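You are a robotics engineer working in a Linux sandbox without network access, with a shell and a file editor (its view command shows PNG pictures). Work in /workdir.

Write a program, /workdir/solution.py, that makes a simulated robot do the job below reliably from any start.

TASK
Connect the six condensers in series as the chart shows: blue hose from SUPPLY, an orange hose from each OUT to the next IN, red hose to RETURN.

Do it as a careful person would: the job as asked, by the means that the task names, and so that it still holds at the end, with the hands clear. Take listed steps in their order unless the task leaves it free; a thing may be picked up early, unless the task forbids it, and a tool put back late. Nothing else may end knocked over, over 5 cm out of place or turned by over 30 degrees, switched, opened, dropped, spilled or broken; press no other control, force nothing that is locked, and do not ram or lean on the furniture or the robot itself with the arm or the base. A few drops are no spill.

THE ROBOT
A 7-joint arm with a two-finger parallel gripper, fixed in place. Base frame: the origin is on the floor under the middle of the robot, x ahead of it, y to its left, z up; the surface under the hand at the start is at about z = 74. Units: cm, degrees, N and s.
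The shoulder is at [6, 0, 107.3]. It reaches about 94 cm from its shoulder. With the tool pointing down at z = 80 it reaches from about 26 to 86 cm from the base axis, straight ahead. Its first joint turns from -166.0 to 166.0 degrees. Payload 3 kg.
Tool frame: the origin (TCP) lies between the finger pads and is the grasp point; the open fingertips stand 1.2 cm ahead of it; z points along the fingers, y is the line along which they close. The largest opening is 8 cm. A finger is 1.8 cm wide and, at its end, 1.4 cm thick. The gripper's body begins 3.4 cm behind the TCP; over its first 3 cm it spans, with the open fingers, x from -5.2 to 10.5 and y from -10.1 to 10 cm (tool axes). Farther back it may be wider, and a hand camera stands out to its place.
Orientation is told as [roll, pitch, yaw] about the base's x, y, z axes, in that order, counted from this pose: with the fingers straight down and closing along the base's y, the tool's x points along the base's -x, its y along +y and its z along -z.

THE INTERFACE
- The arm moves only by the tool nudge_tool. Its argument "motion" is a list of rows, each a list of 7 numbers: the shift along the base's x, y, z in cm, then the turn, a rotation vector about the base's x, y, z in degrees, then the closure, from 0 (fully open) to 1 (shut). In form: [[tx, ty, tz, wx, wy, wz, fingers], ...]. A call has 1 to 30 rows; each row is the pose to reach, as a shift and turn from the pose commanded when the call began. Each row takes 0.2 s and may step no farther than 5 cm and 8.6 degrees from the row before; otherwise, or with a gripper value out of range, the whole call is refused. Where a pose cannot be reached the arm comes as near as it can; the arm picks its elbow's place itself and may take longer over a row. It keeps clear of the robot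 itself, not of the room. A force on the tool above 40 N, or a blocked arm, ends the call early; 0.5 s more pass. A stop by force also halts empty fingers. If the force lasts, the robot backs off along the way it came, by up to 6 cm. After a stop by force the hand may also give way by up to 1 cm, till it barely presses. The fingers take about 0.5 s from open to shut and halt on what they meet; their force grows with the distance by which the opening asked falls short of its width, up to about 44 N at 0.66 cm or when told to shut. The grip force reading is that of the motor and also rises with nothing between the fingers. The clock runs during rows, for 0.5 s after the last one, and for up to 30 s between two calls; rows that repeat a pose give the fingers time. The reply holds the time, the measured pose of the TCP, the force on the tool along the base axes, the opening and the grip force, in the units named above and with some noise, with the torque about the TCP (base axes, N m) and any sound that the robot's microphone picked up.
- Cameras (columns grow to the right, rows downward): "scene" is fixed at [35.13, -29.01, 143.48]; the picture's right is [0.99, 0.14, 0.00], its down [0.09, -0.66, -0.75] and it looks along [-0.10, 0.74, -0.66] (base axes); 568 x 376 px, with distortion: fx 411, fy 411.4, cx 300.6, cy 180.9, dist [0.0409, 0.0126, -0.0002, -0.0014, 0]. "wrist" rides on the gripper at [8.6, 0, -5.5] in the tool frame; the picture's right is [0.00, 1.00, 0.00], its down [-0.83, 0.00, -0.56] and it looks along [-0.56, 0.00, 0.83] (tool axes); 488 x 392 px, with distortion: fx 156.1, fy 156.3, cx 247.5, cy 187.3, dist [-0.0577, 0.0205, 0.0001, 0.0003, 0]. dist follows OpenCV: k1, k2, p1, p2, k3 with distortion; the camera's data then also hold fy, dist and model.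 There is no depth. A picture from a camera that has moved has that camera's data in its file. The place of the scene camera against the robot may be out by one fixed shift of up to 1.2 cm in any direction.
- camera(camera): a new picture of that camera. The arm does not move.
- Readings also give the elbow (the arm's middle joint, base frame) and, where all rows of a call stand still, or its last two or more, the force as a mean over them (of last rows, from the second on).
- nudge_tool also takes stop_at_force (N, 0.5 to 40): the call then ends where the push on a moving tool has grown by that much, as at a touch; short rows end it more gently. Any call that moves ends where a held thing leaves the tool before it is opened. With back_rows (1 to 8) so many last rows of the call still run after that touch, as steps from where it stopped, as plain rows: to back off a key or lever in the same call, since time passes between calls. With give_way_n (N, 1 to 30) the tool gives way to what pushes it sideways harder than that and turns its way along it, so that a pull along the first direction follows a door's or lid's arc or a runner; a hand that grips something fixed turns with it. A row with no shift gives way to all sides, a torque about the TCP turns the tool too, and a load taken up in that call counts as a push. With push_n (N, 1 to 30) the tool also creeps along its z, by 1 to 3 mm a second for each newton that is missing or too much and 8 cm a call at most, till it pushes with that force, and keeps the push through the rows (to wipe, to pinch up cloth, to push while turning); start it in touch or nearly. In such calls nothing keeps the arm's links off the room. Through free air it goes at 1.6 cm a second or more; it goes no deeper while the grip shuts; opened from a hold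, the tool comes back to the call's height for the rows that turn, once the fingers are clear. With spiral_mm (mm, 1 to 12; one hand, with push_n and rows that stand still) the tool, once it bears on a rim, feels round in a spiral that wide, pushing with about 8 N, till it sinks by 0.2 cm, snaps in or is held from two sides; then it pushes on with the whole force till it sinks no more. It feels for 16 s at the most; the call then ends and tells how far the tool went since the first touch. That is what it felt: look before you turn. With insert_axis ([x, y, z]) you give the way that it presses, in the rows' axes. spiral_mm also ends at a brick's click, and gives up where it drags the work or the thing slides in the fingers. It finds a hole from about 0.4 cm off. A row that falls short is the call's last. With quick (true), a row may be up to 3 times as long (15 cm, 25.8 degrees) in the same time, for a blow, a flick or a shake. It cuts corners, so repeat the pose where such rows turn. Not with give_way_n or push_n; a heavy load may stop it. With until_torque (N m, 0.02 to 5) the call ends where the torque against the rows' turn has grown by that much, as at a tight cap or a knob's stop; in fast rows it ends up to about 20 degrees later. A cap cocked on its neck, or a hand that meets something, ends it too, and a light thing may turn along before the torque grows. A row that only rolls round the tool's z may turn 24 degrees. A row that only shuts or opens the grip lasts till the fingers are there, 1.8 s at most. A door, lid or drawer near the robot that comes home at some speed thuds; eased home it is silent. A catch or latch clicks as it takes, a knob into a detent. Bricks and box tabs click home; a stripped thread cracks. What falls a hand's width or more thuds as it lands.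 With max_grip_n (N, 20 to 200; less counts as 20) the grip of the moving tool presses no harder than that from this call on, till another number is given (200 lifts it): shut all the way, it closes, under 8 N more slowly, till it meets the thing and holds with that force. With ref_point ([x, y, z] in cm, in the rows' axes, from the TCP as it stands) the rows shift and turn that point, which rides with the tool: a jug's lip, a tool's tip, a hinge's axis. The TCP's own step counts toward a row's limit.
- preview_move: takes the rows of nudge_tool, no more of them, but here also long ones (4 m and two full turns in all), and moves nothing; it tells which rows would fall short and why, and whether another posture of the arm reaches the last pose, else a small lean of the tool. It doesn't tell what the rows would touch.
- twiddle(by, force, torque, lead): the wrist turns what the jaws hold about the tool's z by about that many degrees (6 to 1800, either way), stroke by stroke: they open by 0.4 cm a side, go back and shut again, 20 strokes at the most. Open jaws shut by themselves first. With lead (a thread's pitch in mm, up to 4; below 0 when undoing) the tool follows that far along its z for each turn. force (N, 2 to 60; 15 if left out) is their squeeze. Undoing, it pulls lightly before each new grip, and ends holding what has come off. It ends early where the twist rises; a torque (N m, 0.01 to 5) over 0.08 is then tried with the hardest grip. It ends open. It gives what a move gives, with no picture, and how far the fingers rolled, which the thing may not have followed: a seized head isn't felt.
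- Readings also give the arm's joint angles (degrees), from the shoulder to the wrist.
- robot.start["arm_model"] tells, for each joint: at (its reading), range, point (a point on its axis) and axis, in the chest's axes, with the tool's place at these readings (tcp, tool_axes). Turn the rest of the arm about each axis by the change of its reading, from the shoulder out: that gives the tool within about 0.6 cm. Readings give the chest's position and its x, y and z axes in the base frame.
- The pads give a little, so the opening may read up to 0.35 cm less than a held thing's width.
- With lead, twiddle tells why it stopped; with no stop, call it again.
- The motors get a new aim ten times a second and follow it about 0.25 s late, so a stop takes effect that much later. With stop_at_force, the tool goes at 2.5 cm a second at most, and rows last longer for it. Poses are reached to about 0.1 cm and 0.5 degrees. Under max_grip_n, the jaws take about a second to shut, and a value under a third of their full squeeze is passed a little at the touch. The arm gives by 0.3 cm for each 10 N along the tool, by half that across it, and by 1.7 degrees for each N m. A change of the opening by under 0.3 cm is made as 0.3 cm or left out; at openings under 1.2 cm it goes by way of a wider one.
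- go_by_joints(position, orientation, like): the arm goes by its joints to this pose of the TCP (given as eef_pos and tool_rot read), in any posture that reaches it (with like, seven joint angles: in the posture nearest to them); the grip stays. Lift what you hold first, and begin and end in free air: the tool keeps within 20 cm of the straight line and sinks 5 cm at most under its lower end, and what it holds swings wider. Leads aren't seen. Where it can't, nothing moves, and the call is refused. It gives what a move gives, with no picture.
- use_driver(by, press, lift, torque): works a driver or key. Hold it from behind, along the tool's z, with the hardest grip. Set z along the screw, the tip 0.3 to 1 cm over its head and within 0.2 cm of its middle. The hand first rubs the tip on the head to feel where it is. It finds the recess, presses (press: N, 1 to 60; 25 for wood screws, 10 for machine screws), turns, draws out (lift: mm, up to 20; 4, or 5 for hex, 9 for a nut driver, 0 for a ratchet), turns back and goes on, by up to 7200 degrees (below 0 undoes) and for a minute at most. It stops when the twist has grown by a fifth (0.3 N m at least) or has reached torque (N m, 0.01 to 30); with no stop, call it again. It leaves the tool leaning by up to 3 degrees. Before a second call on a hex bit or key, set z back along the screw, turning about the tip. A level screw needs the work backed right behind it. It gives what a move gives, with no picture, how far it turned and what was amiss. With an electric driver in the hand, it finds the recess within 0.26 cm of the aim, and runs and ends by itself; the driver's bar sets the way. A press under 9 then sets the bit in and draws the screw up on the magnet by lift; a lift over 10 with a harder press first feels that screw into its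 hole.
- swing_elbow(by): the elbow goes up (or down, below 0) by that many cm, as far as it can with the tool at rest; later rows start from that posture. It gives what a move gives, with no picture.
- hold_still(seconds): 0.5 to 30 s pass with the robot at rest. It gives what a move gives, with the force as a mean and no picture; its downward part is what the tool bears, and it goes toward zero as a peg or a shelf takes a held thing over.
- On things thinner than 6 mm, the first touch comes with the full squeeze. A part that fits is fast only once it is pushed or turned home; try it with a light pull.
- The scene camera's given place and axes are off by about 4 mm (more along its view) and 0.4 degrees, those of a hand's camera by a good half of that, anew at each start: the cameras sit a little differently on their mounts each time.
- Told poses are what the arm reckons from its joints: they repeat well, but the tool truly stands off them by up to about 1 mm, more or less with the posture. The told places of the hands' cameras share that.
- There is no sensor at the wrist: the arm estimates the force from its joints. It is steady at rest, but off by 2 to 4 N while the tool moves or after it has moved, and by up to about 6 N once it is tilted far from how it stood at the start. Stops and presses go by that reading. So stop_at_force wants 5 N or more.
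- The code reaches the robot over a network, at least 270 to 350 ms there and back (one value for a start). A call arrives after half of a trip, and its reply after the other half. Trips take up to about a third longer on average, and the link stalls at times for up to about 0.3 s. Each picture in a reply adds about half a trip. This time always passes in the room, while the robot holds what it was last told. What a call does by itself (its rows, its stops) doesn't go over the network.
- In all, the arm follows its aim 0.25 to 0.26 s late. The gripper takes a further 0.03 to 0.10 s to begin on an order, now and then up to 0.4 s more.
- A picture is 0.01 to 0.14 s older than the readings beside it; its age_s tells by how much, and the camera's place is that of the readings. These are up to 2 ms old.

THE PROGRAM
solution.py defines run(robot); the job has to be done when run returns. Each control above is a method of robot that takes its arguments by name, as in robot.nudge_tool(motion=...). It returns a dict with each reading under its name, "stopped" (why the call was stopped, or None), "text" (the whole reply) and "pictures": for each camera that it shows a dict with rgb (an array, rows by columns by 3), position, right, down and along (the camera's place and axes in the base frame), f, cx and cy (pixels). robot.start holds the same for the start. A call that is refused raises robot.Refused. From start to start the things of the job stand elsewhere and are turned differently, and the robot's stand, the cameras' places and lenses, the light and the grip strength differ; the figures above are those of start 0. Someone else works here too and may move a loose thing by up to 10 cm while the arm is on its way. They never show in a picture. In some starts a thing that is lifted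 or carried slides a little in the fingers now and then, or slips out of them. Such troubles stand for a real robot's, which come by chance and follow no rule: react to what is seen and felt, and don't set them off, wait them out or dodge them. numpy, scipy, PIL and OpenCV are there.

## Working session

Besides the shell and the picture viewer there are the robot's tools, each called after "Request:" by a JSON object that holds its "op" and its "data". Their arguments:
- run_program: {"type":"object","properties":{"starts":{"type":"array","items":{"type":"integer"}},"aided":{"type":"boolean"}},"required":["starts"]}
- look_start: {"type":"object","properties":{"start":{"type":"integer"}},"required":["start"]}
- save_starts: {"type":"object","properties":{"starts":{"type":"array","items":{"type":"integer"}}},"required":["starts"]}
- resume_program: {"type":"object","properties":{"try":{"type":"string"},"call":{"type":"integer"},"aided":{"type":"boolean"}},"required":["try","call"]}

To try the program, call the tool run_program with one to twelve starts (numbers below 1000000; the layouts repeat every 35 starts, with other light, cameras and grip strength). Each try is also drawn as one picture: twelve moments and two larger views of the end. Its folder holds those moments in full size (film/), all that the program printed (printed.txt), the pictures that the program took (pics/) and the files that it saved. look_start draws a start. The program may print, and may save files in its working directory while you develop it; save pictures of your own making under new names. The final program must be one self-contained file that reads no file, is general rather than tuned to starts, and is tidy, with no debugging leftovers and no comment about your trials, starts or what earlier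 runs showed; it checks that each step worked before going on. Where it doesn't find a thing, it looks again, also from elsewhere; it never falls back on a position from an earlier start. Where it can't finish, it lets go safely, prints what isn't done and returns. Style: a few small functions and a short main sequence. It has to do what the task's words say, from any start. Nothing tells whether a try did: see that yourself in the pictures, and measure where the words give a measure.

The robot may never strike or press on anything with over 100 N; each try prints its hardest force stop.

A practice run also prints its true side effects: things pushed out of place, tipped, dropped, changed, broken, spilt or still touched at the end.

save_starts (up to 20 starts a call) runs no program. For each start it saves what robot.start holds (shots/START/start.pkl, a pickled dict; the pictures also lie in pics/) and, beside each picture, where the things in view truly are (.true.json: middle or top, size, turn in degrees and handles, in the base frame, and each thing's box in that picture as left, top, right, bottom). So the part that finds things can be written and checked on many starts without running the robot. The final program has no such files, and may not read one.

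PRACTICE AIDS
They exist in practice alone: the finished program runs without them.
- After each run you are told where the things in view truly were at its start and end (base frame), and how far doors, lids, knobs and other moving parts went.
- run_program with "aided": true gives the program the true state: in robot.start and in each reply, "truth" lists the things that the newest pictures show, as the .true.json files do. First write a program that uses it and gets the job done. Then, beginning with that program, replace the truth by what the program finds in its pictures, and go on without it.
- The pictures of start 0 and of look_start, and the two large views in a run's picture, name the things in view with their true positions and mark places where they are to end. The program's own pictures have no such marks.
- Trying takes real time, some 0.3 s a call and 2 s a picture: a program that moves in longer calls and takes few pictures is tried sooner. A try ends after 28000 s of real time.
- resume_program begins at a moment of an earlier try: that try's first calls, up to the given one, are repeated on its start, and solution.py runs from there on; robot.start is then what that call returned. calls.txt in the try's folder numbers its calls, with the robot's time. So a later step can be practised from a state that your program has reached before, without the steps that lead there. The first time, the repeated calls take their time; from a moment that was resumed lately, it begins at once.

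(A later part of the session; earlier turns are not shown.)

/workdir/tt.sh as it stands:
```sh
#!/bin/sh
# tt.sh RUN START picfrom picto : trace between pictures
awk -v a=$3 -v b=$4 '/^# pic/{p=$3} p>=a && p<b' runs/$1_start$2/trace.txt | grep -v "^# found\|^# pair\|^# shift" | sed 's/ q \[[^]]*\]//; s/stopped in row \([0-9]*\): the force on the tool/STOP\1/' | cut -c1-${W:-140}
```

```bash
cd /workdir && python3 sm.py 029 | sed 's/ J[-0-9]*>[-0-9]*/j/g; s/jjj*/jj/g' | cut -c1-420
```

```text
== 24jj
 L0@114j D12 g19(0.81)H out2.5/51/-0.93 p1@@@@.Sj c(0.1,-4.0,1.0|0.78) g27(0.87)H....S
 L2@771 g35(0.88)H out2.7/45/-0.94 p2j.S c(3.0,-4.2,-1.3|0.87) g43(0.81)H.S
 L4@1113 g51(0.88)H out2.7/50/-0.87 p4.S c(2.8,-4.5,-2.8|0.89) g59(0.87)H out2.8/48/-0.60.S
 L6@1386 D67 g74(0.88)H out2.5/58/-0.46 p6.S c(4.2,-4.6,-2.9|0.9) g82(0.86)H out2.7/58/-0.95.S
 L8@1798 D90 g97(0.87)H out2.6/46/-0.92 p9j.Sj c(-3.6,-4.5,-2.5|0.86) g105(0.88)H out2.3/44/-0.61H out2.6/43/-0.69.S
 L10@2223 D114 g121(0.88)H out2.7/47/-0.84 p10.S c(3.7,-4.2,-1.3|0.86)j g129(0.84)H.S
 L12@2618 g137(0.79)H out2.6/50/-0.83 p12.S c(4.6,-3.0,1.3|0.83) g145(0.84)H.Sjj V160:############## lost[] END@3002
== 25jj
 L0@110 D12 D18 g25(0.78)H out2.7/48/-0.91 p0.S c(4.0,-4.2,-1.5|0.77) g33(0.85)H out2.8/44/-0.87.S
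 L2@754 g42(0.87)H out2.6/50/-0.86 p2.S c(3.4,-4.9,-0.4|0.83) g50(0.86)H.. regripS
 L4@1109 g58(0.88)H out2.7/47/-0.87 p4j.S c(3.3,-4.2,-1.3|0.85) g66(0.84)H.S
 L6@1405 g74(0.87)H out2.7/47/-0.87 p6.S c(5.1,-4.3,-2.0|0.87) g82(0.88)H out2.7/42/-0.74.S
 L8@1689 D90 g97(0.86)H out2.6/50/-0.59 p8.S c(2.1,-4.6,-2.8|0.88) g105(0.87)H out2.3/53/-0.63 c(4.5,-4.8,-2.8|0.82)j g112(0.51) c(5.1,-5.1,-2.8|0.83)j g118(0.77) unplug!POP p8@@.S c(-2.0,-5.3,-2.8|0.72) g125(0.76)!40N c(-2.1,-5.3,-2.8|0.77)j g131(0.74)H out2.9/24/-0.95. regrip regripS
 L10@2825 D139 g146(0.86)H out2.7/50/-0.95 p11jj.Sjj c(-4.1,-4.2,-1.6|0.84) g154(0.8)H out2.7/44/-0.85.S
 L12@3296 g163(0.78)H out2.6/49/-0.89 p12j.S c(3.9,-4.4,-2.6|0.8) g171(0.78)H out2.6/43/-0.56.Sjj V187:####?########? lost[] END@3688
== 26jj
 L0@138j D12 g19(0.75)H out2.6/49/-0.93 p0.Sj c(3.4,-4.4,-2.6|0.79) g27(0.84)H out2.7/42/-0.65.S
 L2@596j g36(0.85)H out2.7/42/-0.90 p2.S c(4.4,-4.2,-1.6|0.83) g44(0.86)H out2.7/42/-1.02.S
 L4@905 g53(0.86)H out2.6/49/-0.98 p4.Sj c(4.2,-4.2,-1.6|0.85) g61(0.87)H out2.7/42/-1.05.S
 L6@1173 D69 g76(0.83)H out2.7/49/-0.98 p6.Sj unplug!POP p6@@.Sj unplug!POP D105j g112(0.86)H out2.7/47/-0.92 p7.S c(-4.4,-4.2,-1.7|0.86) g120(0.88)H out2.8/41/-1.05.S
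 L8@2484 g129(0.85)H out2.6/44/-0.79 p9.S c(-5.4,-4.8,-2.8|0.78) g137(0.86)H out2.8/50/-0.98.. regripS
 L10@2827j D295jj END@5256
== 27jj
 L0@108 D12 g19(0.79)H out2.6/49/-0.86 p1@@@@.Sj c(0.8,-4.1,-0.3|0.76) g27(0.82)H.S
 L2@694 g35(0.87)H out2.7/44/-0.86 p3jj.S c(-3.3,-4.5,-2.9|0.89)j g43(0.81)H out2.8/41/-0.64.S
 L4@993 g52(0.87)H out2.7/46/-0.90 p4.S c(5.0,-4.5,-2.8|0.87) g60(0.89)H out2.8/43/-0.52.S
 L6@1249 D68 g75(0.87)H out2.5/52/-0.88 p6!slip g83(0.87)H out2.8/40/-0.78 p6.S c(4.1,-4.2,-0.7|0.81) g91(0.8)H.S
 L8@1746 D98 g105(0.87)H out2.6/50/-0.74 p8.S c(4.2,-4.2,-1.6|0.84) g113(0.85)H out2.7/44/-0.82.S
 L10@2153 D121 D127j g134(0.86)H out2.7/46/-0.87 p10j.S c(3.9,-0.2,2.0|0.68) g142(0.72)H.S
 L12@2666j g150(0.78)H out2.6/51/-0.86 p13@@@@.Sj c(0.3,-3.7,1.1|0.81) g158(0.88)H.Sjj V173:############## lost[] END@3333
== 28jj
 L0@108j D12 D18 D24 D30!40Nj g37(0.77)H out2.7/49/-0.80 p0.. regripS c(2.7,-4.3,-2.3|0.78) g45(0.76)H out2.6/46/-0.86.S
 L2@1014 g54(0.87)H out2.7/47/-0.84 p2.S c(3.5,-4.1,-1.6|0.85) g62(0.84)H out2.7/45/-1.11.S
 L4@1266 D70 g77(0.87)H out2.7/55/-0.93 p5.S c(-4.1,-4.2,-0.6|0.81) g85(0.79)H.S
 L6@1622 D92 D98 g105(0.87)H out2.7/47/-0.88 p6. regripS unplug!POP p6@@.... regripS c(-1.9,-4.1,-1.5|0.81) g124(0.83)H out2.8/41/-0.89.S
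 L8@2720 g133(0.87)H out2.8/46/-0.67 p8.S c(5.0,-2.1,2.0|0.69) g141(0.61)H.S
 L10@2983 D148j g155(0.88)H out2.6/48/-0.89 p11.Sjj c(-2.6,-4.4,-2.4|0.87) g163(0.84)H out2.6/47/-0.75.S
 L12@3322 g172(0.76)H out2.7/48/-0.88 p12.Sj c(3.8,-3.4,1.2|0.83) g180(0.77)H.Sjj V195:#######?###### lost[] END@3672
== 29jj
 L0@111j D12 D18 g25(0.79)H out2.6/49/-0.87 p1jj.. regripS c(-0.4,-4.5,-2.8|0.82) g33(0.82)H out2.7/45/-0.88.S
 L2@782 g42(0.86)H out2.7/42/-0.90 p2j.S c(1.7,-4.5,-2.9|0.9) g50(0.71)H out2.8/44/-0.93.S
 L4@1084 D58 D64 g71(0.87)H out2.6/47/-0.86 p5j.S c(-3.3,-4.1,-1.6|0.84)j g79(0.86)H out2.7/43/-1.17.S
 L6@1563 g88(0.88) sink-0.0H out2.4/50/-1.49 D95 g102(0.88) sink-0.1 sink-0.1H out2.2/49/-1.65 y0/62 g107(0.88) y33/56 g111(0.88) y0/48 g115(0.88) y-25/62 g119(0.89)H out3.1/65/-0.20 p7@@@@.. regrip regrip. regripS nospinjj c(-1.3,-4.4,-0.7|0.87) g129(0.87)H...!slip. c(-1.7,-4.4,-0.6|0.77)j c(-1.7,-4.4,-0.6|0.78) g141(0.79) unplug!POP V151:?###### lost[] anew7 g158(0.86)H out2.6/47/-0.83 p6jS.S c(3.6,-4.4,-2.3|0.88) 
== 30jj
 L0@109 D12 g19(0.78) g26(0.79)H out2.6/62/0.50 p1... regripSj c(-1.9,-2.3,2.0|0.78) g34(0.86)H.S
 L2@880 g42(0.87)H out2.6/48/-0.99 p2.S c(3.7,-4.2,-1.6|0.87) g50(0.88)H out2.6/46/-1.00.S
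 L4@1196 g59(0.87)H out2.7/48/-0.92 p4.S c(4.0,-4.5,-2.8|0.86) g67(0.86)H out2.8/45/-0.54.S
 L6@1559 g76(0.87)H out2.6/48/-0.95 p6j.S c(4.3,-4.2,-1.5|0.87) g84(0.85)H out2.7/41/-0.86.S
 L8@1868 D92j g99(0.87)H out2.7/45/-0.87 p9.Sj c(-3.9,-4.2,-1.7|0.88) g107(0.9)H out2.7/42/-0.98.S
 L10@2224 D115 D121 g128(0.89)H out2.6/46/-0.51 p10.S c(5.8,-4.6,-3.0|0.84) g136(0.87)H out2.9/53/-1.22.S
 L12@2684 g145(0.8)H out2.6/50/-0.95 p13.Sj c(-3.8,-4.2,-1.7|0.82)j g153(0.87)H out3.1/44/-0.77.Sjj V169:###########?## lost[] END@3076
== 31jj
 L0@131 g13(0.76)H out2.7/49/-0.90 p0.S c(3.4,-4.3,-2.2|0.76) g21(0.8)H out2.6/48/-0.69.S
 L2@474 g30(0.84)H out2.6/47/-0.89 p2.S c(4.2,-4.5,-1.6|0.84) g38(0.84)H out2.7/45/-0.76.S
 L4@830 g47(0.86)H out2.7/47/-0.91 p4.S c(3.7,-4.2,-1.4|0.81) g55(0.77)H.S
 L6@1100 D62 g69(0.83)H out2.6/47/-0.91 p7j.Sj c(-5.3,-4.4,-2.3|0.85)j g77(0.88)H out2.7/42/-0.65.S
 L8@1474 D85 D91 fetch0 []jj fetch0 [] shake!thud g124(0.86) sink0.1H out2.8/48/-1.20 p9.Sj c(-4.8,-4.4,-2.4|0.88) g132(0.77)H out2.7/46/-0.63.S
 L10@2231 D140 g147(0.85)H out2.6/47/-0.88 p10j.S c(0.6,-9.5,5.5|0.62) g155(0.31) c(1.0,-2.2,1.9|0.56) g161(0.74)H.S
 L12@2804 D168 g175(0.76)H out2.6/48/-1.01 p12j.Sj c(1.8,-4.5,-2.8|0.76) g183(0.81)H out2.7/45/-0.79.Sjj V199:############## lost[] END@3312
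== 32jj
 L0@152j fetch0 [] fetch0 []
 L0@321 fetch0 [] fetch0 []
 L0@468 fetch0 [] fetch0 []
 L0@621 fetch0 [] fetch0 []
 L0@753 fetch0 [] fetch0 [] END@897
== 33jj
 L0@108 g13(0.81)H out2.7/49/-0.86 p0.S c(4.0,-4.1,-1.6|0.78) g21(0.84)H out2.6/47/-0.69.S
 L2@450 g30(0.88)H out2.6/48/-0.89 p2.S c(2.7,-4.3,-2.1|0.89) g38(0.89)H out2.5/48/-0.60.S
 L4@760 g47(0.87)H out2.6/54/-0.88 p4.S c(1.2,-4.5,-2.9|0.88) g55(0.89)H out2.8/46/-0.70.S
 L6@1078 g64(0.88)H out2.7/48/-0.88 p6.S c(4.0,-4.1,-1.6|0.85) g72(0.86)H out2.7/42/-0.63.S
 L8@1343 D80 g87(0.87)H out2.6/49/-0.87 p9j.Sj c(-3.9,-4.2,-1.6|0.86)j g95(0.86)H out2.7/43/-0.74.S
 L10@1693 D103 g110(0.88)H out2.2/48/-0.87H out2.2/47/-0.80 p11@@@@ loose. regripSjj c(0.4,-4.2,-1.1|0.81) g121(0.8)H.S
 L12@2380 g129(0.78)H out2.6/49/-0.87 p12.Sj c(2.0,-4.1,-1.4|0.79) g137(0.86)H.Sjj V152:############## lost[] END@2797
== 34jj
 L0@141j g13(0.79)H out2.6/48/-0.79 p0j.S c(4.1,-4.2,-1.4|0.78) g21(0.85)H.S
 L2@455 g29(0.87)H out2.6/48/-0.82 p3j.Sj c(-4.1,-4.3,-0.8|0.82) g37(0.77)H... regrip regripS
 L4@758 g45(0.87)H out2.7/47/-0.83 p5.Sj c(-3.5,-4.6,-2.9|0.89) g53(0.79)H out2.6/47/-0.71.S
 L6@1120 D61 D67 g74(0.87)H out2.7/48/-0.86 p7jj.Sj c(-4.1,-4.3,-0.5|0.82) g82(0.76)H.S
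 L8@1563 D89j g96(0.87)H out2.6/64/0.28 p9. regrip regrip loosej g107(0.87)H out2.7/66/0.36 p9.. regripSj c(-2.8,-4.7,-3.0|0.89) g115(0.28)j c(-0.1,-1.6,1.2|0.69)jj c(-0.1,-1.7,1.2|0.7) unplugj c(-0.1,-1.6,1.1|0.68) unplugj c(-0.1,-1.6,1.2|0.71) unplugj c(-0.1,-1.6,1.2|0.72) unplugj c(-0.1,-1.6,1.2|0.72) unplugj c(-0.1,-1.6,1.2|0.73) unplugj c(-0.1,-1.6,1.1|0.7) unplugj c(-0.1,-1.6,1.2|0.71) unplugj c(-0.1,-1.6,1.2|0
 L10@5063 g340(0.87)H out2.6/48/-0.83 p10.S c(5.1,-4.5,-2.8|0.86)jj g348(0.87)H out2.7/45/-1.27.S
 L12@5381 D356 D362 g369(0.6) sink-0.1 sink0.1 y0/62 g373(0.62) END@5802
== 114jj
 L0@117 D12 g19(0.79)H out2.6/47/-0.83 p0j.S c(4.0,-4.2,-1.6|0.76) g27(0.83)H out2.6/47/-1.00.S
 L2@624 D35 g42(0.49) D48 g55(0.87)H out3.4/56/-0.04 p2j.S hooked c(1.7,-4.0,-3.2|0.65) g63(0.86)H out2.7/39/-1.33 c(1.2,-4.2,-3.0|0.82)j g70(0.76)H out1.9/66/-0.88H out2.0/70/-0.92 c(1.7,-4.4,-2.9|0.84) g78(0.88)H out1.8/69/-0.55H out1.7/70/-0.80 unplug!POP p2@@j.S unplug!POPj g98(0.86) sink0.0 sink-0.0 sink-0.2 D104!thud g111(0.84) g118(0.88)H out2.6/48/-0.84 p3.. regripS c(-3.3,-3.7,1.2|0.74)j g126(0.61)H.S
 L4@2878 g134(0.84) g141(0.87)H out2.6/48/-0.87 p4.S c(3.2,-4.2,-1.9|0.88) g149(0.89)H out2.8/42/-0.65.S
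 L6@3239 D157 D163 D169jj D175 g182(0.87)H out2.7/49/-0.81 p6jj.S c(3.8,-4.2,-1.6|0.85) g190(0.87)H out2.7/45/-0.87.S
 L8@3975 D198 g205(0.88) sink0.0 sink0.1H out2.3/49/-1.17 p9@@@@!slipj g213(0.87)H out2.7/49/-1.01 p9.Sj c(5.5,-0.3,1.4|0.67)j c(5.4,-0.3,1.4|0.69) unplug!POP p9@@.Sj c(2.5,-3.8,0.5|0.8) g232(0.84)H.S
 L10@4894j g240(0.88) sink-0.0 sink0.1H out2.2/47/-1.17 p11@@@@. regripSj c(1.2,-5.3,0.6|0.74) g248(0.65)H edge loose loosej c(-0.9,-1.8,2.2|0.62)jj g257(0.78)Hjj c(-0.7,-2.0,2.2|0.62)jj g264(0.59)H END@5840
```

```bash
cd /workdir && ./tt.sh 029 114 247 266 | cut -c1-150; python3 sm.py 029 29 | sed 's/ J[-0-9]*>[-0-9]*/j/g; s/jjj*/jj/g' | tail -n +5 | cut -c1-1500
```

```text
# pic 247 wall 5437
# candidate [1.2, -5.3, 0.6] [-0.1, -0.3, -1.0] 0.74 -0.37 True
# grasp (0.62, [40.91, -5.43, 1.31], [-0.0, 0.45, -0.89], [0.02, 0.96, -0.29], 2.6, False)
t 2639.8 [40.83, -12.07, 3.36] e 0.09 0.4 F [-2, 1, -1] g 2.62 0  
t 2642.4 [40.81, -8.34, 2.16] e 0.07 0.3 F [-3, 1, -1] g 2.62 0  
# pic 248 wall 5453
# close [40.9, -5.35, 0.61] [-0.08, -0.29, -0.95] -> [40.83, -5.38, 0.64] [-0.1, -0.3, -0.95] [40.7, -5.33, 0.83] 0.65
t 2644.8 [40.79, -7.2, 1.86] e 0.04 0.6 F [-1, 0, 0] g 2.62 0  
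t 2646.3 [40.83, -5.98, 1.58] e 0.07 0.1 F [-2, 1, -1] g 2.62 0  
t 2647.5 [40.87, -5.44, 1.27] e 0.08 0.0 F [-2, 0, -3] g 2.62 1  
t 2649.4 [40.89, -5.46, 1.31] e 0.05 0.4 F [-2, 0, -2] g 1.14 18  
t 2650.9 [40.91, -5.46, 1.3] e 0.02 0.0 F [-1, 1, -2] g 1.1 36  
# held [0.23, 0.0, 0.63] [0.7, 0.0, 0.72]
t 2653.0 [40.86, -5.5, 4.01] e 0.06 0.1 F [-1, 0, -2] g 1.1 36  
t 2654.8 [35.89, -6.28, 4.68] e 0.06 0.4 F [-2, 0, -2] g 1.1 36  
# EV edge
t 2657.0 [35.85, -1.5, 4.59] e 0.07 0.4 F [-3, -2, -2] g 1.1 36  
# pic 249 wall 5506
# in hand [-0.65, 0.0, 1.48] [0.7, 0.0, 0.72] -> [-1.2, 0.11, 0.89] 43.92 1.1
# EV loose
t 2661.0 [37.97, -9.3, 3.86] e 0.07 0.4 F [-2, 2, -2] g 1.1 36  
# pic 250 wall 5531
t 2663.5 [37.84, -10.45, 3.83] e 0.08 0.2 F [-2, 2, -2] g 1.1 36  
t 2666.4 [36.07, -1.52, 3.84] e 0.07 0.3 F [-2, -1, -1] g 1.1 36  
# pic 251 wall 5553
# in hand [-1.2, 0.11, 0.89] [0.69, -0.0, 0.72] -> [-1.27, 0.23, 0.89] 43.59 2.04
# EV loose
t 2670.0 [36.15, -6.56, 0.62] e 0.04 0.5 F [-3, 0, 0] g 1.1 36  
t 2671.7 [36.14, -6.58, 0.53] e 0.09 0.0 F [-3, 0, -1] g 1.89 0  
t 2673.0 [36.16, -9.22, 0.94] e 0.06 0.1 F [-2, 0, 0] g 1.89 0  
t 2677.2 [36.11, -14.06, 2.91] e 0.09 0.3 F [-3, 2, -1] g 1.89 0  
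t 2678.7 [36.12, -14.08, 12.1] e 0.10 0.1 F [-2, 2, 1] g 1.3 0  
# EV J-63>-58
t 2680.3 [36.13, -14.08, 11.95] e 0.06 0.2 F [-3, 2, 1] g 1.3 0  
t 2682.8 [26.74, -12.97, 12.09] e 0.11 0.1 F [-2, 0, -1] g 1.3 0  
t 2684.1 [26.81, -10.53, 7.47] e 0.04 0.1 F [-3, 1, -1] g 1.3 0  
t 2685.3 [26.88, -10.45, 7.49] e 0.10 0.1 F [-3, 0, -1] g 1.3 0  
# pic 252 wall 5591
t 2687.5 [35.12, -10.56, 7.55] e 0.08 0.2 F [-2, 1, -1] g 1.3 0  
# pic 253 wall 5595
t 2689.8 [43.49, -10.46, 7.48] e 0.05 0.4 F [-3, 0, 0] g 1.3 0  
# pic 254 wall 5598
t 2692.0 [51.8, -10.47, 7.52] e 0.04 0.1 F [-3, 1, -1] g 1.3 0  
# pic 255 wall 5602
t 2694.8 [44.71, -10.52, 12.91] e 0.13 0.2 F [-3, 0, 0] g 1.3 0  
# pic 256 wall 5606
# candidate [-0.9, -1.8, 2.2] [-0.5, 0.5, -0.7] 0.62 -0.71 True
# grasp (1.19, [38.65, -2.71, 2.51], [0.31, 0.72, -0.62], [0.85, 0.48, -0.22], 2.4, False)
t 2702.7 [44.75, -13.06, 12.91] e 0.08 0.1 F [-2, 1, -1] g 2.4 0  
t 2704.9 [38.71, -12.92, 12.54] e 0.11 0.3 F [-2, 1, 0] g 2.4 0  
# EV J-43>-41
t 2706.5 [38.73, -13.0, 12.48] e 0.03 0.1 F [-4, 0, 0] g 2.4 0  
# EV J-63>-60
t 2708.1 [38.7, -13.04, 12.48] e 0.05 0.2 F [-2, 1, -1] g 2.4 0  
t 2712.9 [32.7, -12.93, 12.02] e 0.07 0.5 F [-2, 1, -1] g 2.4 0  
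# EV J-5>18
t 2719.3 [32.71, -12.94, 12.0] e 0.06 0.2 F [-3, 0, -1] g 2.4 0  
# EV J-34>38
t 2721.2 [32.74, -13.0, 11.95] e 0.06 0.1 F [-2, 1, 0] g 2.4 0  
# EV J-63>38
t 2722.4 [32.75, -12.97, 11.96] e 0.06 0.1 F [-2, 1, 0] g 2.4 0  
t 2724.0 [32.68, -6.16, 3.98] e 0.08 0.1 F [-2, 1, -1] g 2.4 0  
t 2726.7 [36.09, -4.13, 3.21] e 0.07 0.3 F [-3, 0, 0] g 2.4 0  
# pic 257 wall 5639
# close [38.77, -1.83, 2.18] [-0.48, 0.54, -0.69] -> [38.76, -1.86, 2.2] [-0.47, 0.56, -0.68] [38.66, -1.86, 2.11] 0.78
t 2728.9 [37.07, -3.63, 2.87] e 0.04 0.2 F [-3, 1, -1] g 2.4 0  
t 2730.3 [38.14, -3.0, 2.66] e 0.04 0.1 F [-4, 1, -1] g 2.4 0  
t 2731.9 [38.63, -2.74, 2.58] e 0.06 0.1 F [-3, 1, -1] g 2.4 0  STOP2 changed by as much as was asked; the commanded pose now lies on the ro
t 2733.8 [38.61, -2.73, 2.49] e 0.09 0.1 F [-3, 2, -1] g 1.19 21  
t 2735.3 [38.62, -2.73, 2.56] e 0.07 0.1 F [-3, 1, 0] g 1.14 36  
# held [0.09, 0.0, 0.89] [0.74, 0.0, 0.67]
t 2737.0 [38.65, -2.78, 4.05] e 0.06 0.0 F [-2, 1, -1] g 1.14 36  
t 2738.7 [38.55, -5.58, 4.1] e 2.89 79.2 F [-3, 2, -1] g 1.14 36  
t 2739.8 [38.39, -5.44, 4.2] e 5.46 77.6 F [-3, 0, -1] g 1.14 36  
# pic 258 wall 5684
# in hand [0.09, 0.0, 0.89] [0.74, 0.0, 0.67] -> [0.04, -0.07, 0.79] 47.67 1.1
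t 2741.4 [38.39, -5.29, 4.18] e 5.37 76.1 F [-4, 1, -1] g 1.17 37  
t 2742.7 [38.18, -5.11, 4.35] e 5.24 73.3 F [-3, 0, -2] g 1.17 36  
t 2744.4 [38.25, -5.08, 6.13] e 0.08 0.1 F [-3, 1, -2] g 1.17 36  
t 2745.7 [37.91, -4.62, 6.18] e 4.03 79.8 F [-3, 2, -1] g 1.17 36  
t 2746.8 [37.9, -4.64, 6.28] e 5.58 69.9 F [-3, 1, -2] g 1.17 36  
t 2748.4 [37.89, -4.63, 6.23] e 0.05 0.3 F [-3, 1, -1] g 1.87 0  
t 2749.4 [37.87, -4.92, 6.34] e 2.42 0.1 F [-2, 0, -1] g 1.87 0  
t 2750.4 [37.83, -5.14, 6.37] e 9.08 92.3 F [-1, 1, 0] g 1.87 0  
t 2751.5 [37.48, -5.23, 6.57] e 11.06 63.9 F [-4, 0, -1] g 1.25 0  
t 2752.5 [37.29, -5.37, 6.57] e 5.30 30.3 F [-4, 0, -2] g 1.25 0  
# EV J-1>50
t 2757.1 [32.65, -7.85, 7.07] e 0.04 0.1 F [-2, 1, -2] g 1.25 0  
# EV J-32>-63
t 2764.9 [32.65, -7.88, 7.02] e 0.02 0.2 F [-4, 0, -1] g 1.25 0  
# EV J-63>-63
t 2765.9 [32.66, -7.88, 7.04] e 0.02 0.1 F [-4, 0, -1] g 1.25 0  
t 2768.0 [27.77, -10.47, 7.47] e 0.05 0.5 F [-3, 1, -1] g 1.25 0  
# pic 259 wall 5742
t 2770.3 [36.18, -10.56, 7.48] e 0.07 0.4 F [-3, -1, -2] g 1.25 0  
# pic 260 wall 5745
t 2772.5 [44.4, -10.45, 7.51] e 0.08 0.5 F [-3, 0, -2] g 1.25 0  
# pic 261 wall 5748
t 2774.6 [52.86, -10.53, 7.56] e 0.09 0.3 F [-2, 1, -2] g 1.25 0  
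# pic 262 wall 5751
t 2777.2 [45.73, -10.5, 12.97] e 0.08 0.4 F [-1, 1, 0] g 1.25 0  
# pic 263 wall 5754
# candidate [-0.7, -2.0, 2.2] [-0.5, 0.5, -0.7] 0.62 -0.83 True
# short would fall short: row 1 (row 1: joint 2, 7 at its end (1 is at the shoulder); short by 2.0 cm and 11.0 degrees; another posture of t
# grasp (1.56, [38.62, -2.88, 2.67], [0.18, 0.84, -0.51], [0.77, 0.64, -0.04], 2.0, True)
t 2783.6 [45.75, -13.03, 12.97] e 0.04 0.2 F [-2, 0, -2] g 1.96 0  
t 2785.8 [39.5, -12.93, 12.53] e 0.08 0.2 F [-3, 1, -1] g 1.96 0  
# EV J-63>-60
t 2787.7 [39.49, -12.99, 12.49] e 0.01 0.3 F [-2, 1, -1] g 1.96 0  
t 2789.5 [34.87, -13.01, 12.17] e 1.63 11.0 F [-2, 0, -2] g 1.96 0  
# EV J-63>6
t 2796.2 [33.25, -12.96, 12.02] e 0.04 0.1 F [-2, 2, -2] g 1.96 0  
t 2797.9 [33.33, -7.38, 2.91] e 0.10 0.1 F [-3, 0, -2] g 1.96 0  
t 2800.5 [36.26, -4.83, 2.8] e 0.07 0.1 F [-2, 1, 0] g 1.96 0  
# pic 264 wall 5783
# close [38.97, -1.96, 2.19] [-0.49, 0.55, -0.67] -> [39.0, -2.02, 2.21] [-0.44, 0.61, -0.66] [38.92, -2.03, 2.15] 0.59
t 2802.8 [37.17, -4.04, 2.59] e 0.05 0.1 F [-2, 1, 0] g 1.96 0  
t 2804.3 [38.06, -3.28, 2.65] e 0.05 0.0 F [-2, 0, 0] g 1.96 0  
t 2806.7 [38.31, -3.12, 2.64] e 0.81 0.3 F [-3, 0, -1] g 1.96 0  STOP8 changed by as much as was asked; the commanded pose now lies on the r
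# touch -0.31
t 2807.9 [38.22, -3.19, 2.65] e 0.02 0.0 F [-3, 0, -2] g 1.96 0  
t 2809.4 [38.22, -3.19, 2.64] e 0.01 0.4 F [-3, 1, -2] g 1.17 20  
t 2811.0 [38.22, -3.19, 2.65] e 0.01 0.0 F [-3, 1, -2] g 1.14 36  
# held [-0.48, -0.0, 1.38] [0.7, 0.0, 0.72]
t 2812.6 [38.24, -3.2, 4.11] e 0.04 0.1 F [-3, 1, -2] g 1.14 36  
t 2816.2 [35.74, -5.18, 4.82] e 0.25 0.9 F [-2, 0, -2] g 1.14 36  
t 2819.0 [36.08, -1.36, 4.59] e 0.21 0.2 F [-3, 0, -2] g 1.14 36  
# pic 265 wall 5840
 L6@1563 g88(0.88) sink-0.0H out2.4/50/-1.49 D95 g102(0.88) sink-0.1 sink-0.1H out2.2/49/-1.65 y0/62 g107(0.88) y33/56 g111(0.88) y0/48 g115(0.88) y-25/62 g119(0.89)H out3.1/65/-0.20 p7@@@@.. regrip regrip. regripS nospinjj c(-1.3,-4.4,-0.7|0.87) g129(0.87)H...!slip. c(-1.7,-4.4,-0.6|0.77)j c(-1.7,-4.4,-0.6|0.78) g141(0.79) unplug!POP V151:?###### lost[] anew7 g158(0.86)H out2.6/47/-0.83 p6jS.S c(3.6,-4.4,-2.3|0.88) g166(0.74)H out3.0/44/-1.74!slip c(3.5,-4.3,-2.3|0.87)j g173(0.82) c(3.4,-4.3,-2.3|0.88) g179(0.76) unplugj c(3.7,-4.3,-2.1|0.9) g185(0.82)H out2.8/45/-1.52 unplug!POP p6@@.Sj V195:#?##### lost[] anew5 c(8.1,-4.1,-1.3|0.84)j g201(0.82)H c(6.9,-4.1,-1.3|0.83) g210(0.82)H c(6.7,-4.2,-1.7|0.85)j g219(0.89)H out2.2/54/-0.66H out2.3/55/-0.71 unplug!POP!POPj V232:?#### lost[] anew6j g239(0.79)H out2.2/51/-1.17 sink0.7 g247(0.78)H out2.5/45/-1.32 D254!slip g261(0.83)H out2.7/52/-0.90 p5j fetch19 [([28.0, 2.0, 8.0], 0.99)]j fetch21 [([27.0, -1.0, 8.0], 0.99)]!slipj fetch19 [([29.0, -4.0, 8.0], 1.0)]j END@5822
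```

```bash
cd /workdir && python3 sv.py 029 114/247 114/248 114/249 114/250 114/251 114/257 && cat sv.py
```

```text
from off import *
ims=[]
for a in sys.argv[2:]:
    s,i=a.split('/')
    L,bench,view=getrun(f'runs/{sys.argv[1]}_start{s}')
    im=view(int(i)).picture['rgb'][:330].copy(); cv2.putText(im,a,(3,14),0,.5,(255,255,0),1); ims.append(im[::-1,::-1] if 0 else im)
save('v/a.png',grid(ims,3))
```

View /workdir/v/a.png

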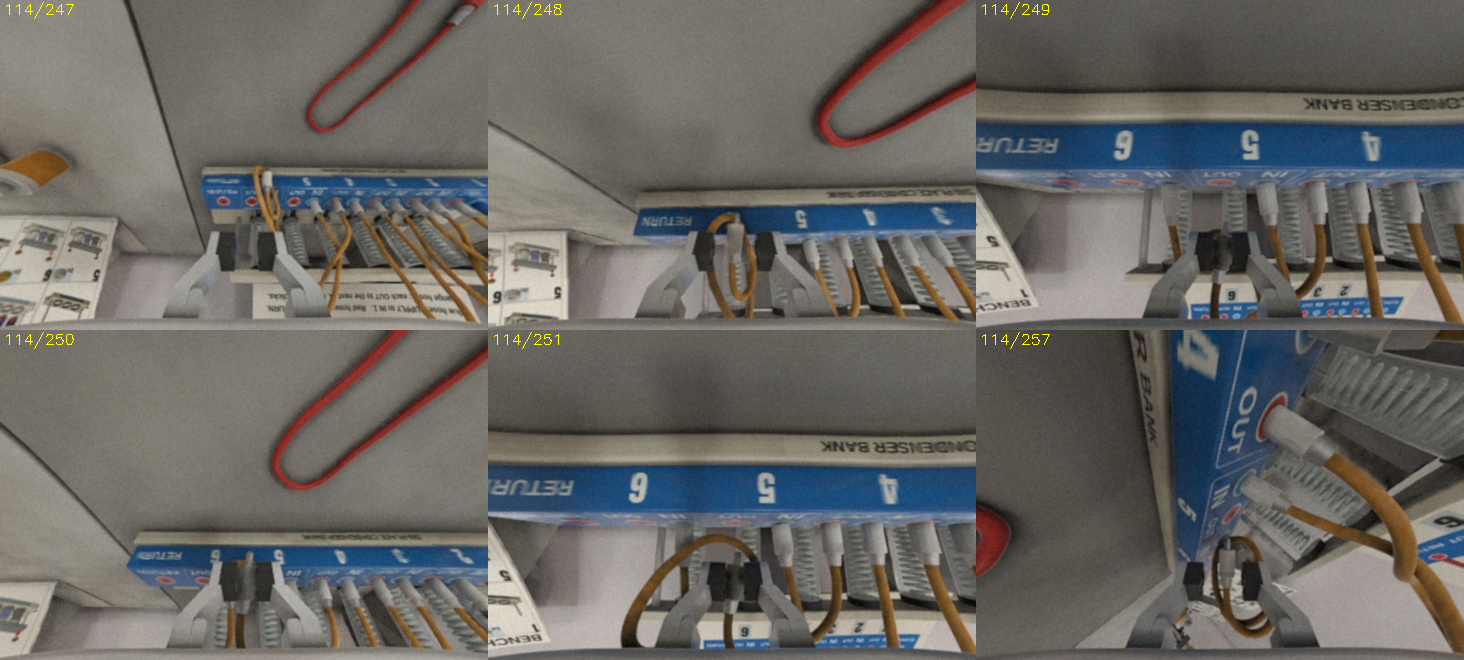

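```bash
cd /workdir && ./tt.sh 029 29 140 143 | cut -c1-150 | grep -v "EV J"; ./tt.sh 029 29 151 152 | cut -c1-150 | head -20; python3 sv.py 029 32/8 32/9 32/10 29/141 29/143 29/149
```

```text
# pic 140 wall 2854
# candidate [-1.7, -4.4, -0.6] [0.3, 0.4, -0.9] 0.78 -0.29 True
# grasp (1.2, [24.24, -5.43, -0.31], [-0.29, 0.72, -0.63], [-0.71, 0.7, 0.0], 2.4, True)
t 1476.1 [31.73, -12.97, 13.02] e 0.07 0.1 F [0, 1, 0] g 2.4 0  
t 1478.0 [30.49, -13.07, 12.51] e 0.07 0.3 F [0, -1, 1] g 2.4 0  
t 1479.8 [29.27, -12.94, 12.07] e 0.10 0.3 F [-1, -1, -1] g 2.4 0  
t 1481.6 [29.21, -10.47, -0.38] e 0.15 0.4 F [-1, -1, 0] g 2.4 0  
t 1484.3 [26.43, -7.48, -0.31] e 0.07 0.3 F [-1, -1, 0] g 2.4 0  
# pic 141 wall 2874
# close [24.0, -4.41, -0.57] [0.3, 0.41, -0.86] -> [23.99, -4.41, -0.59] [0.29, 0.42, -0.86] [23.94, -4.42, -0.6] 0.79
t 1486.4 [25.46, -6.71, -0.33] e 0.07 0.2 F [-1, 0, -1] g 2.4 0  
t 1487.9 [24.79, -5.96, -0.35] e 0.16 0.1 F [3, -6, 0] g 2.38 0  
t 1489.4 [24.77, -5.96, -0.33] e 1.24 0.3 F [0, -2, -1] g 2.4 0  STOP3 changed by as much as was asked; the commanded pose now lies on the r
# touch -0.74
t 1490.6 [24.84, -5.95, -0.31] e 0.07 0.6 F [-1, -2, -1] g 2.39 0  
t 1492.3 [24.89, -5.96, -0.34] e 0.06 0.1 F [-1, -2, -1] g 0.0 13  
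t 1493.9 [24.88, -5.97, -0.33] e 0.01 0.0 F [-1, -1, -2] g 2.4 0  
t 1496.0 [30.59, -11.58, -0.44] e 0.04 0.1 F [0, -1, -3] g 2.4 0  
# EV unplug
# grasp (0.68, [25.7, -0.28, 1.75], [0.0, 0.69, -0.72], [0.0, 1.0, 0.0], 2.6, False)
t 1498.7 [25.76, -7.28, 1.75] e 0.06 0.3 F [0, -1, 0] g 2.69 0  
t 1501.8 [25.69, -2.09, 1.75] e 0.02 0.2 F [-2, -1, 0] g 2.61 0  
t 1503.3 [25.65, -0.94, 1.8] e 0.10 0.1 F [-1, -2, 0] g 2.61 0  
t 1504.7 [25.69, -0.32, 1.74] e 0.04 0.1 F [-2, -4, 1] g 2.61 0  
t 1510.6 [25.86, -0.22, 1.77] e 0.20 0.3 F [3, -4, 2] g 1.63 18  
t 1513.5 [25.81, -0.19, 4.59] e 6.18 0.9 F [1, -2, -5] g 0.55 29 pop STOP9 changed by as much as was asked; the commanded pose now lies on t
t 1516.4 [25.8, -0.14, 4.56] e 0.07 0.7 F [0, -2, 1] g 2.45 0  
t 1518.6 [25.68, -8.19, 4.78] e 0.25 0.7 F [-1, -1, 1] g 2.45 0  
t 1520.0 [25.74, -13.08, 11.98] e 0.10 0.0 F [-1, 1, 1] g 1.25 0  
t 1522.1 [6.85, -12.94, 11.94] e 0.08 0.3 F [-1, 0, 0] g 1.25 0  
t 1524.1 [-12.04, -13.04, 11.97] e 0.07 0.1 F [0, 0, 0] g 1.25 0  
t 1525.5 [-12.05, -10.48, 7.61] e 0.13 0.4 F [-1, -2, 0] g 1.25 0  
t 1526.7 [-11.98, -10.45, 7.46] e 0.06 0.1 F [-2, -3, 0] g 1.25 0  
# pic 142 wall 2975
t 1528.9 [-3.47, -10.51, 7.48] e 0.08 0.1 F [-1, -2, 1] g 1.25 0  
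# pic 151 wall 3003
# seat 7 [-0.09, 0.28, -0.01] False 0.39
# seat 5 [0.09, 0.04, -0.0] False 0.57
# seat 4 [0.08, -0.04, -0.0] False 0.6
# seat 3 [0.09, -0.02, -0.01] False 0.6
# seat 2 [0.09, -0.06, -0.01] False 0.6
# seat 1 [0.05, 0.07, -0.01] False 0.73
# seat 0 [0.09, 0.03, -0.03] False 0.68
# EV lost[]
# EV anew7
# grasp (0.0, [25.7, -0.28, 1.75], [0.0, 0.69, -0.72], [0.0, 1.0, 0.0], 2.6, False)
t 1553.8 [7.7, -13.01, 12.98] e 0.01 0.1 F [0, 0, -2] g 2.65 0  
t 1556.0 [25.73, -12.96, 11.99] e 0.05 0.3 F [-1, -2, 1] g 2.65 0  
t 1557.7 [25.67, -7.25, 1.71] e 0.06 0.4 F [-1, 0, 0] g 2.65 0  
t 1560.2 [25.76, -3.35, 1.81] e 0.11 0.3 F [0, -1, 0] g 2.66 0  
t 1561.8 [25.65, -2.12, 1.83] e 0.11 0.3 F [-2, -4, 3] g 2.66 1  
t 1563.2 [25.59, -0.97, 1.65] e 0.17 0.2 F [-2, -6, 2] g 2.68 1  
t 1564.6 [25.5, -0.32, 1.7] e 0.21 0.1 F [-4, -6, 1] g 2.74 3  
t 1570.5 [25.23, -0.41, 1.82] e 0.31 0.7 F [-10, -6, 2] g 1.93 18  
t 1572.9 [25.23, -0.47, 1.8] e 0.07 0.2 F [-1, -2, -1] g 2.6 1  
```

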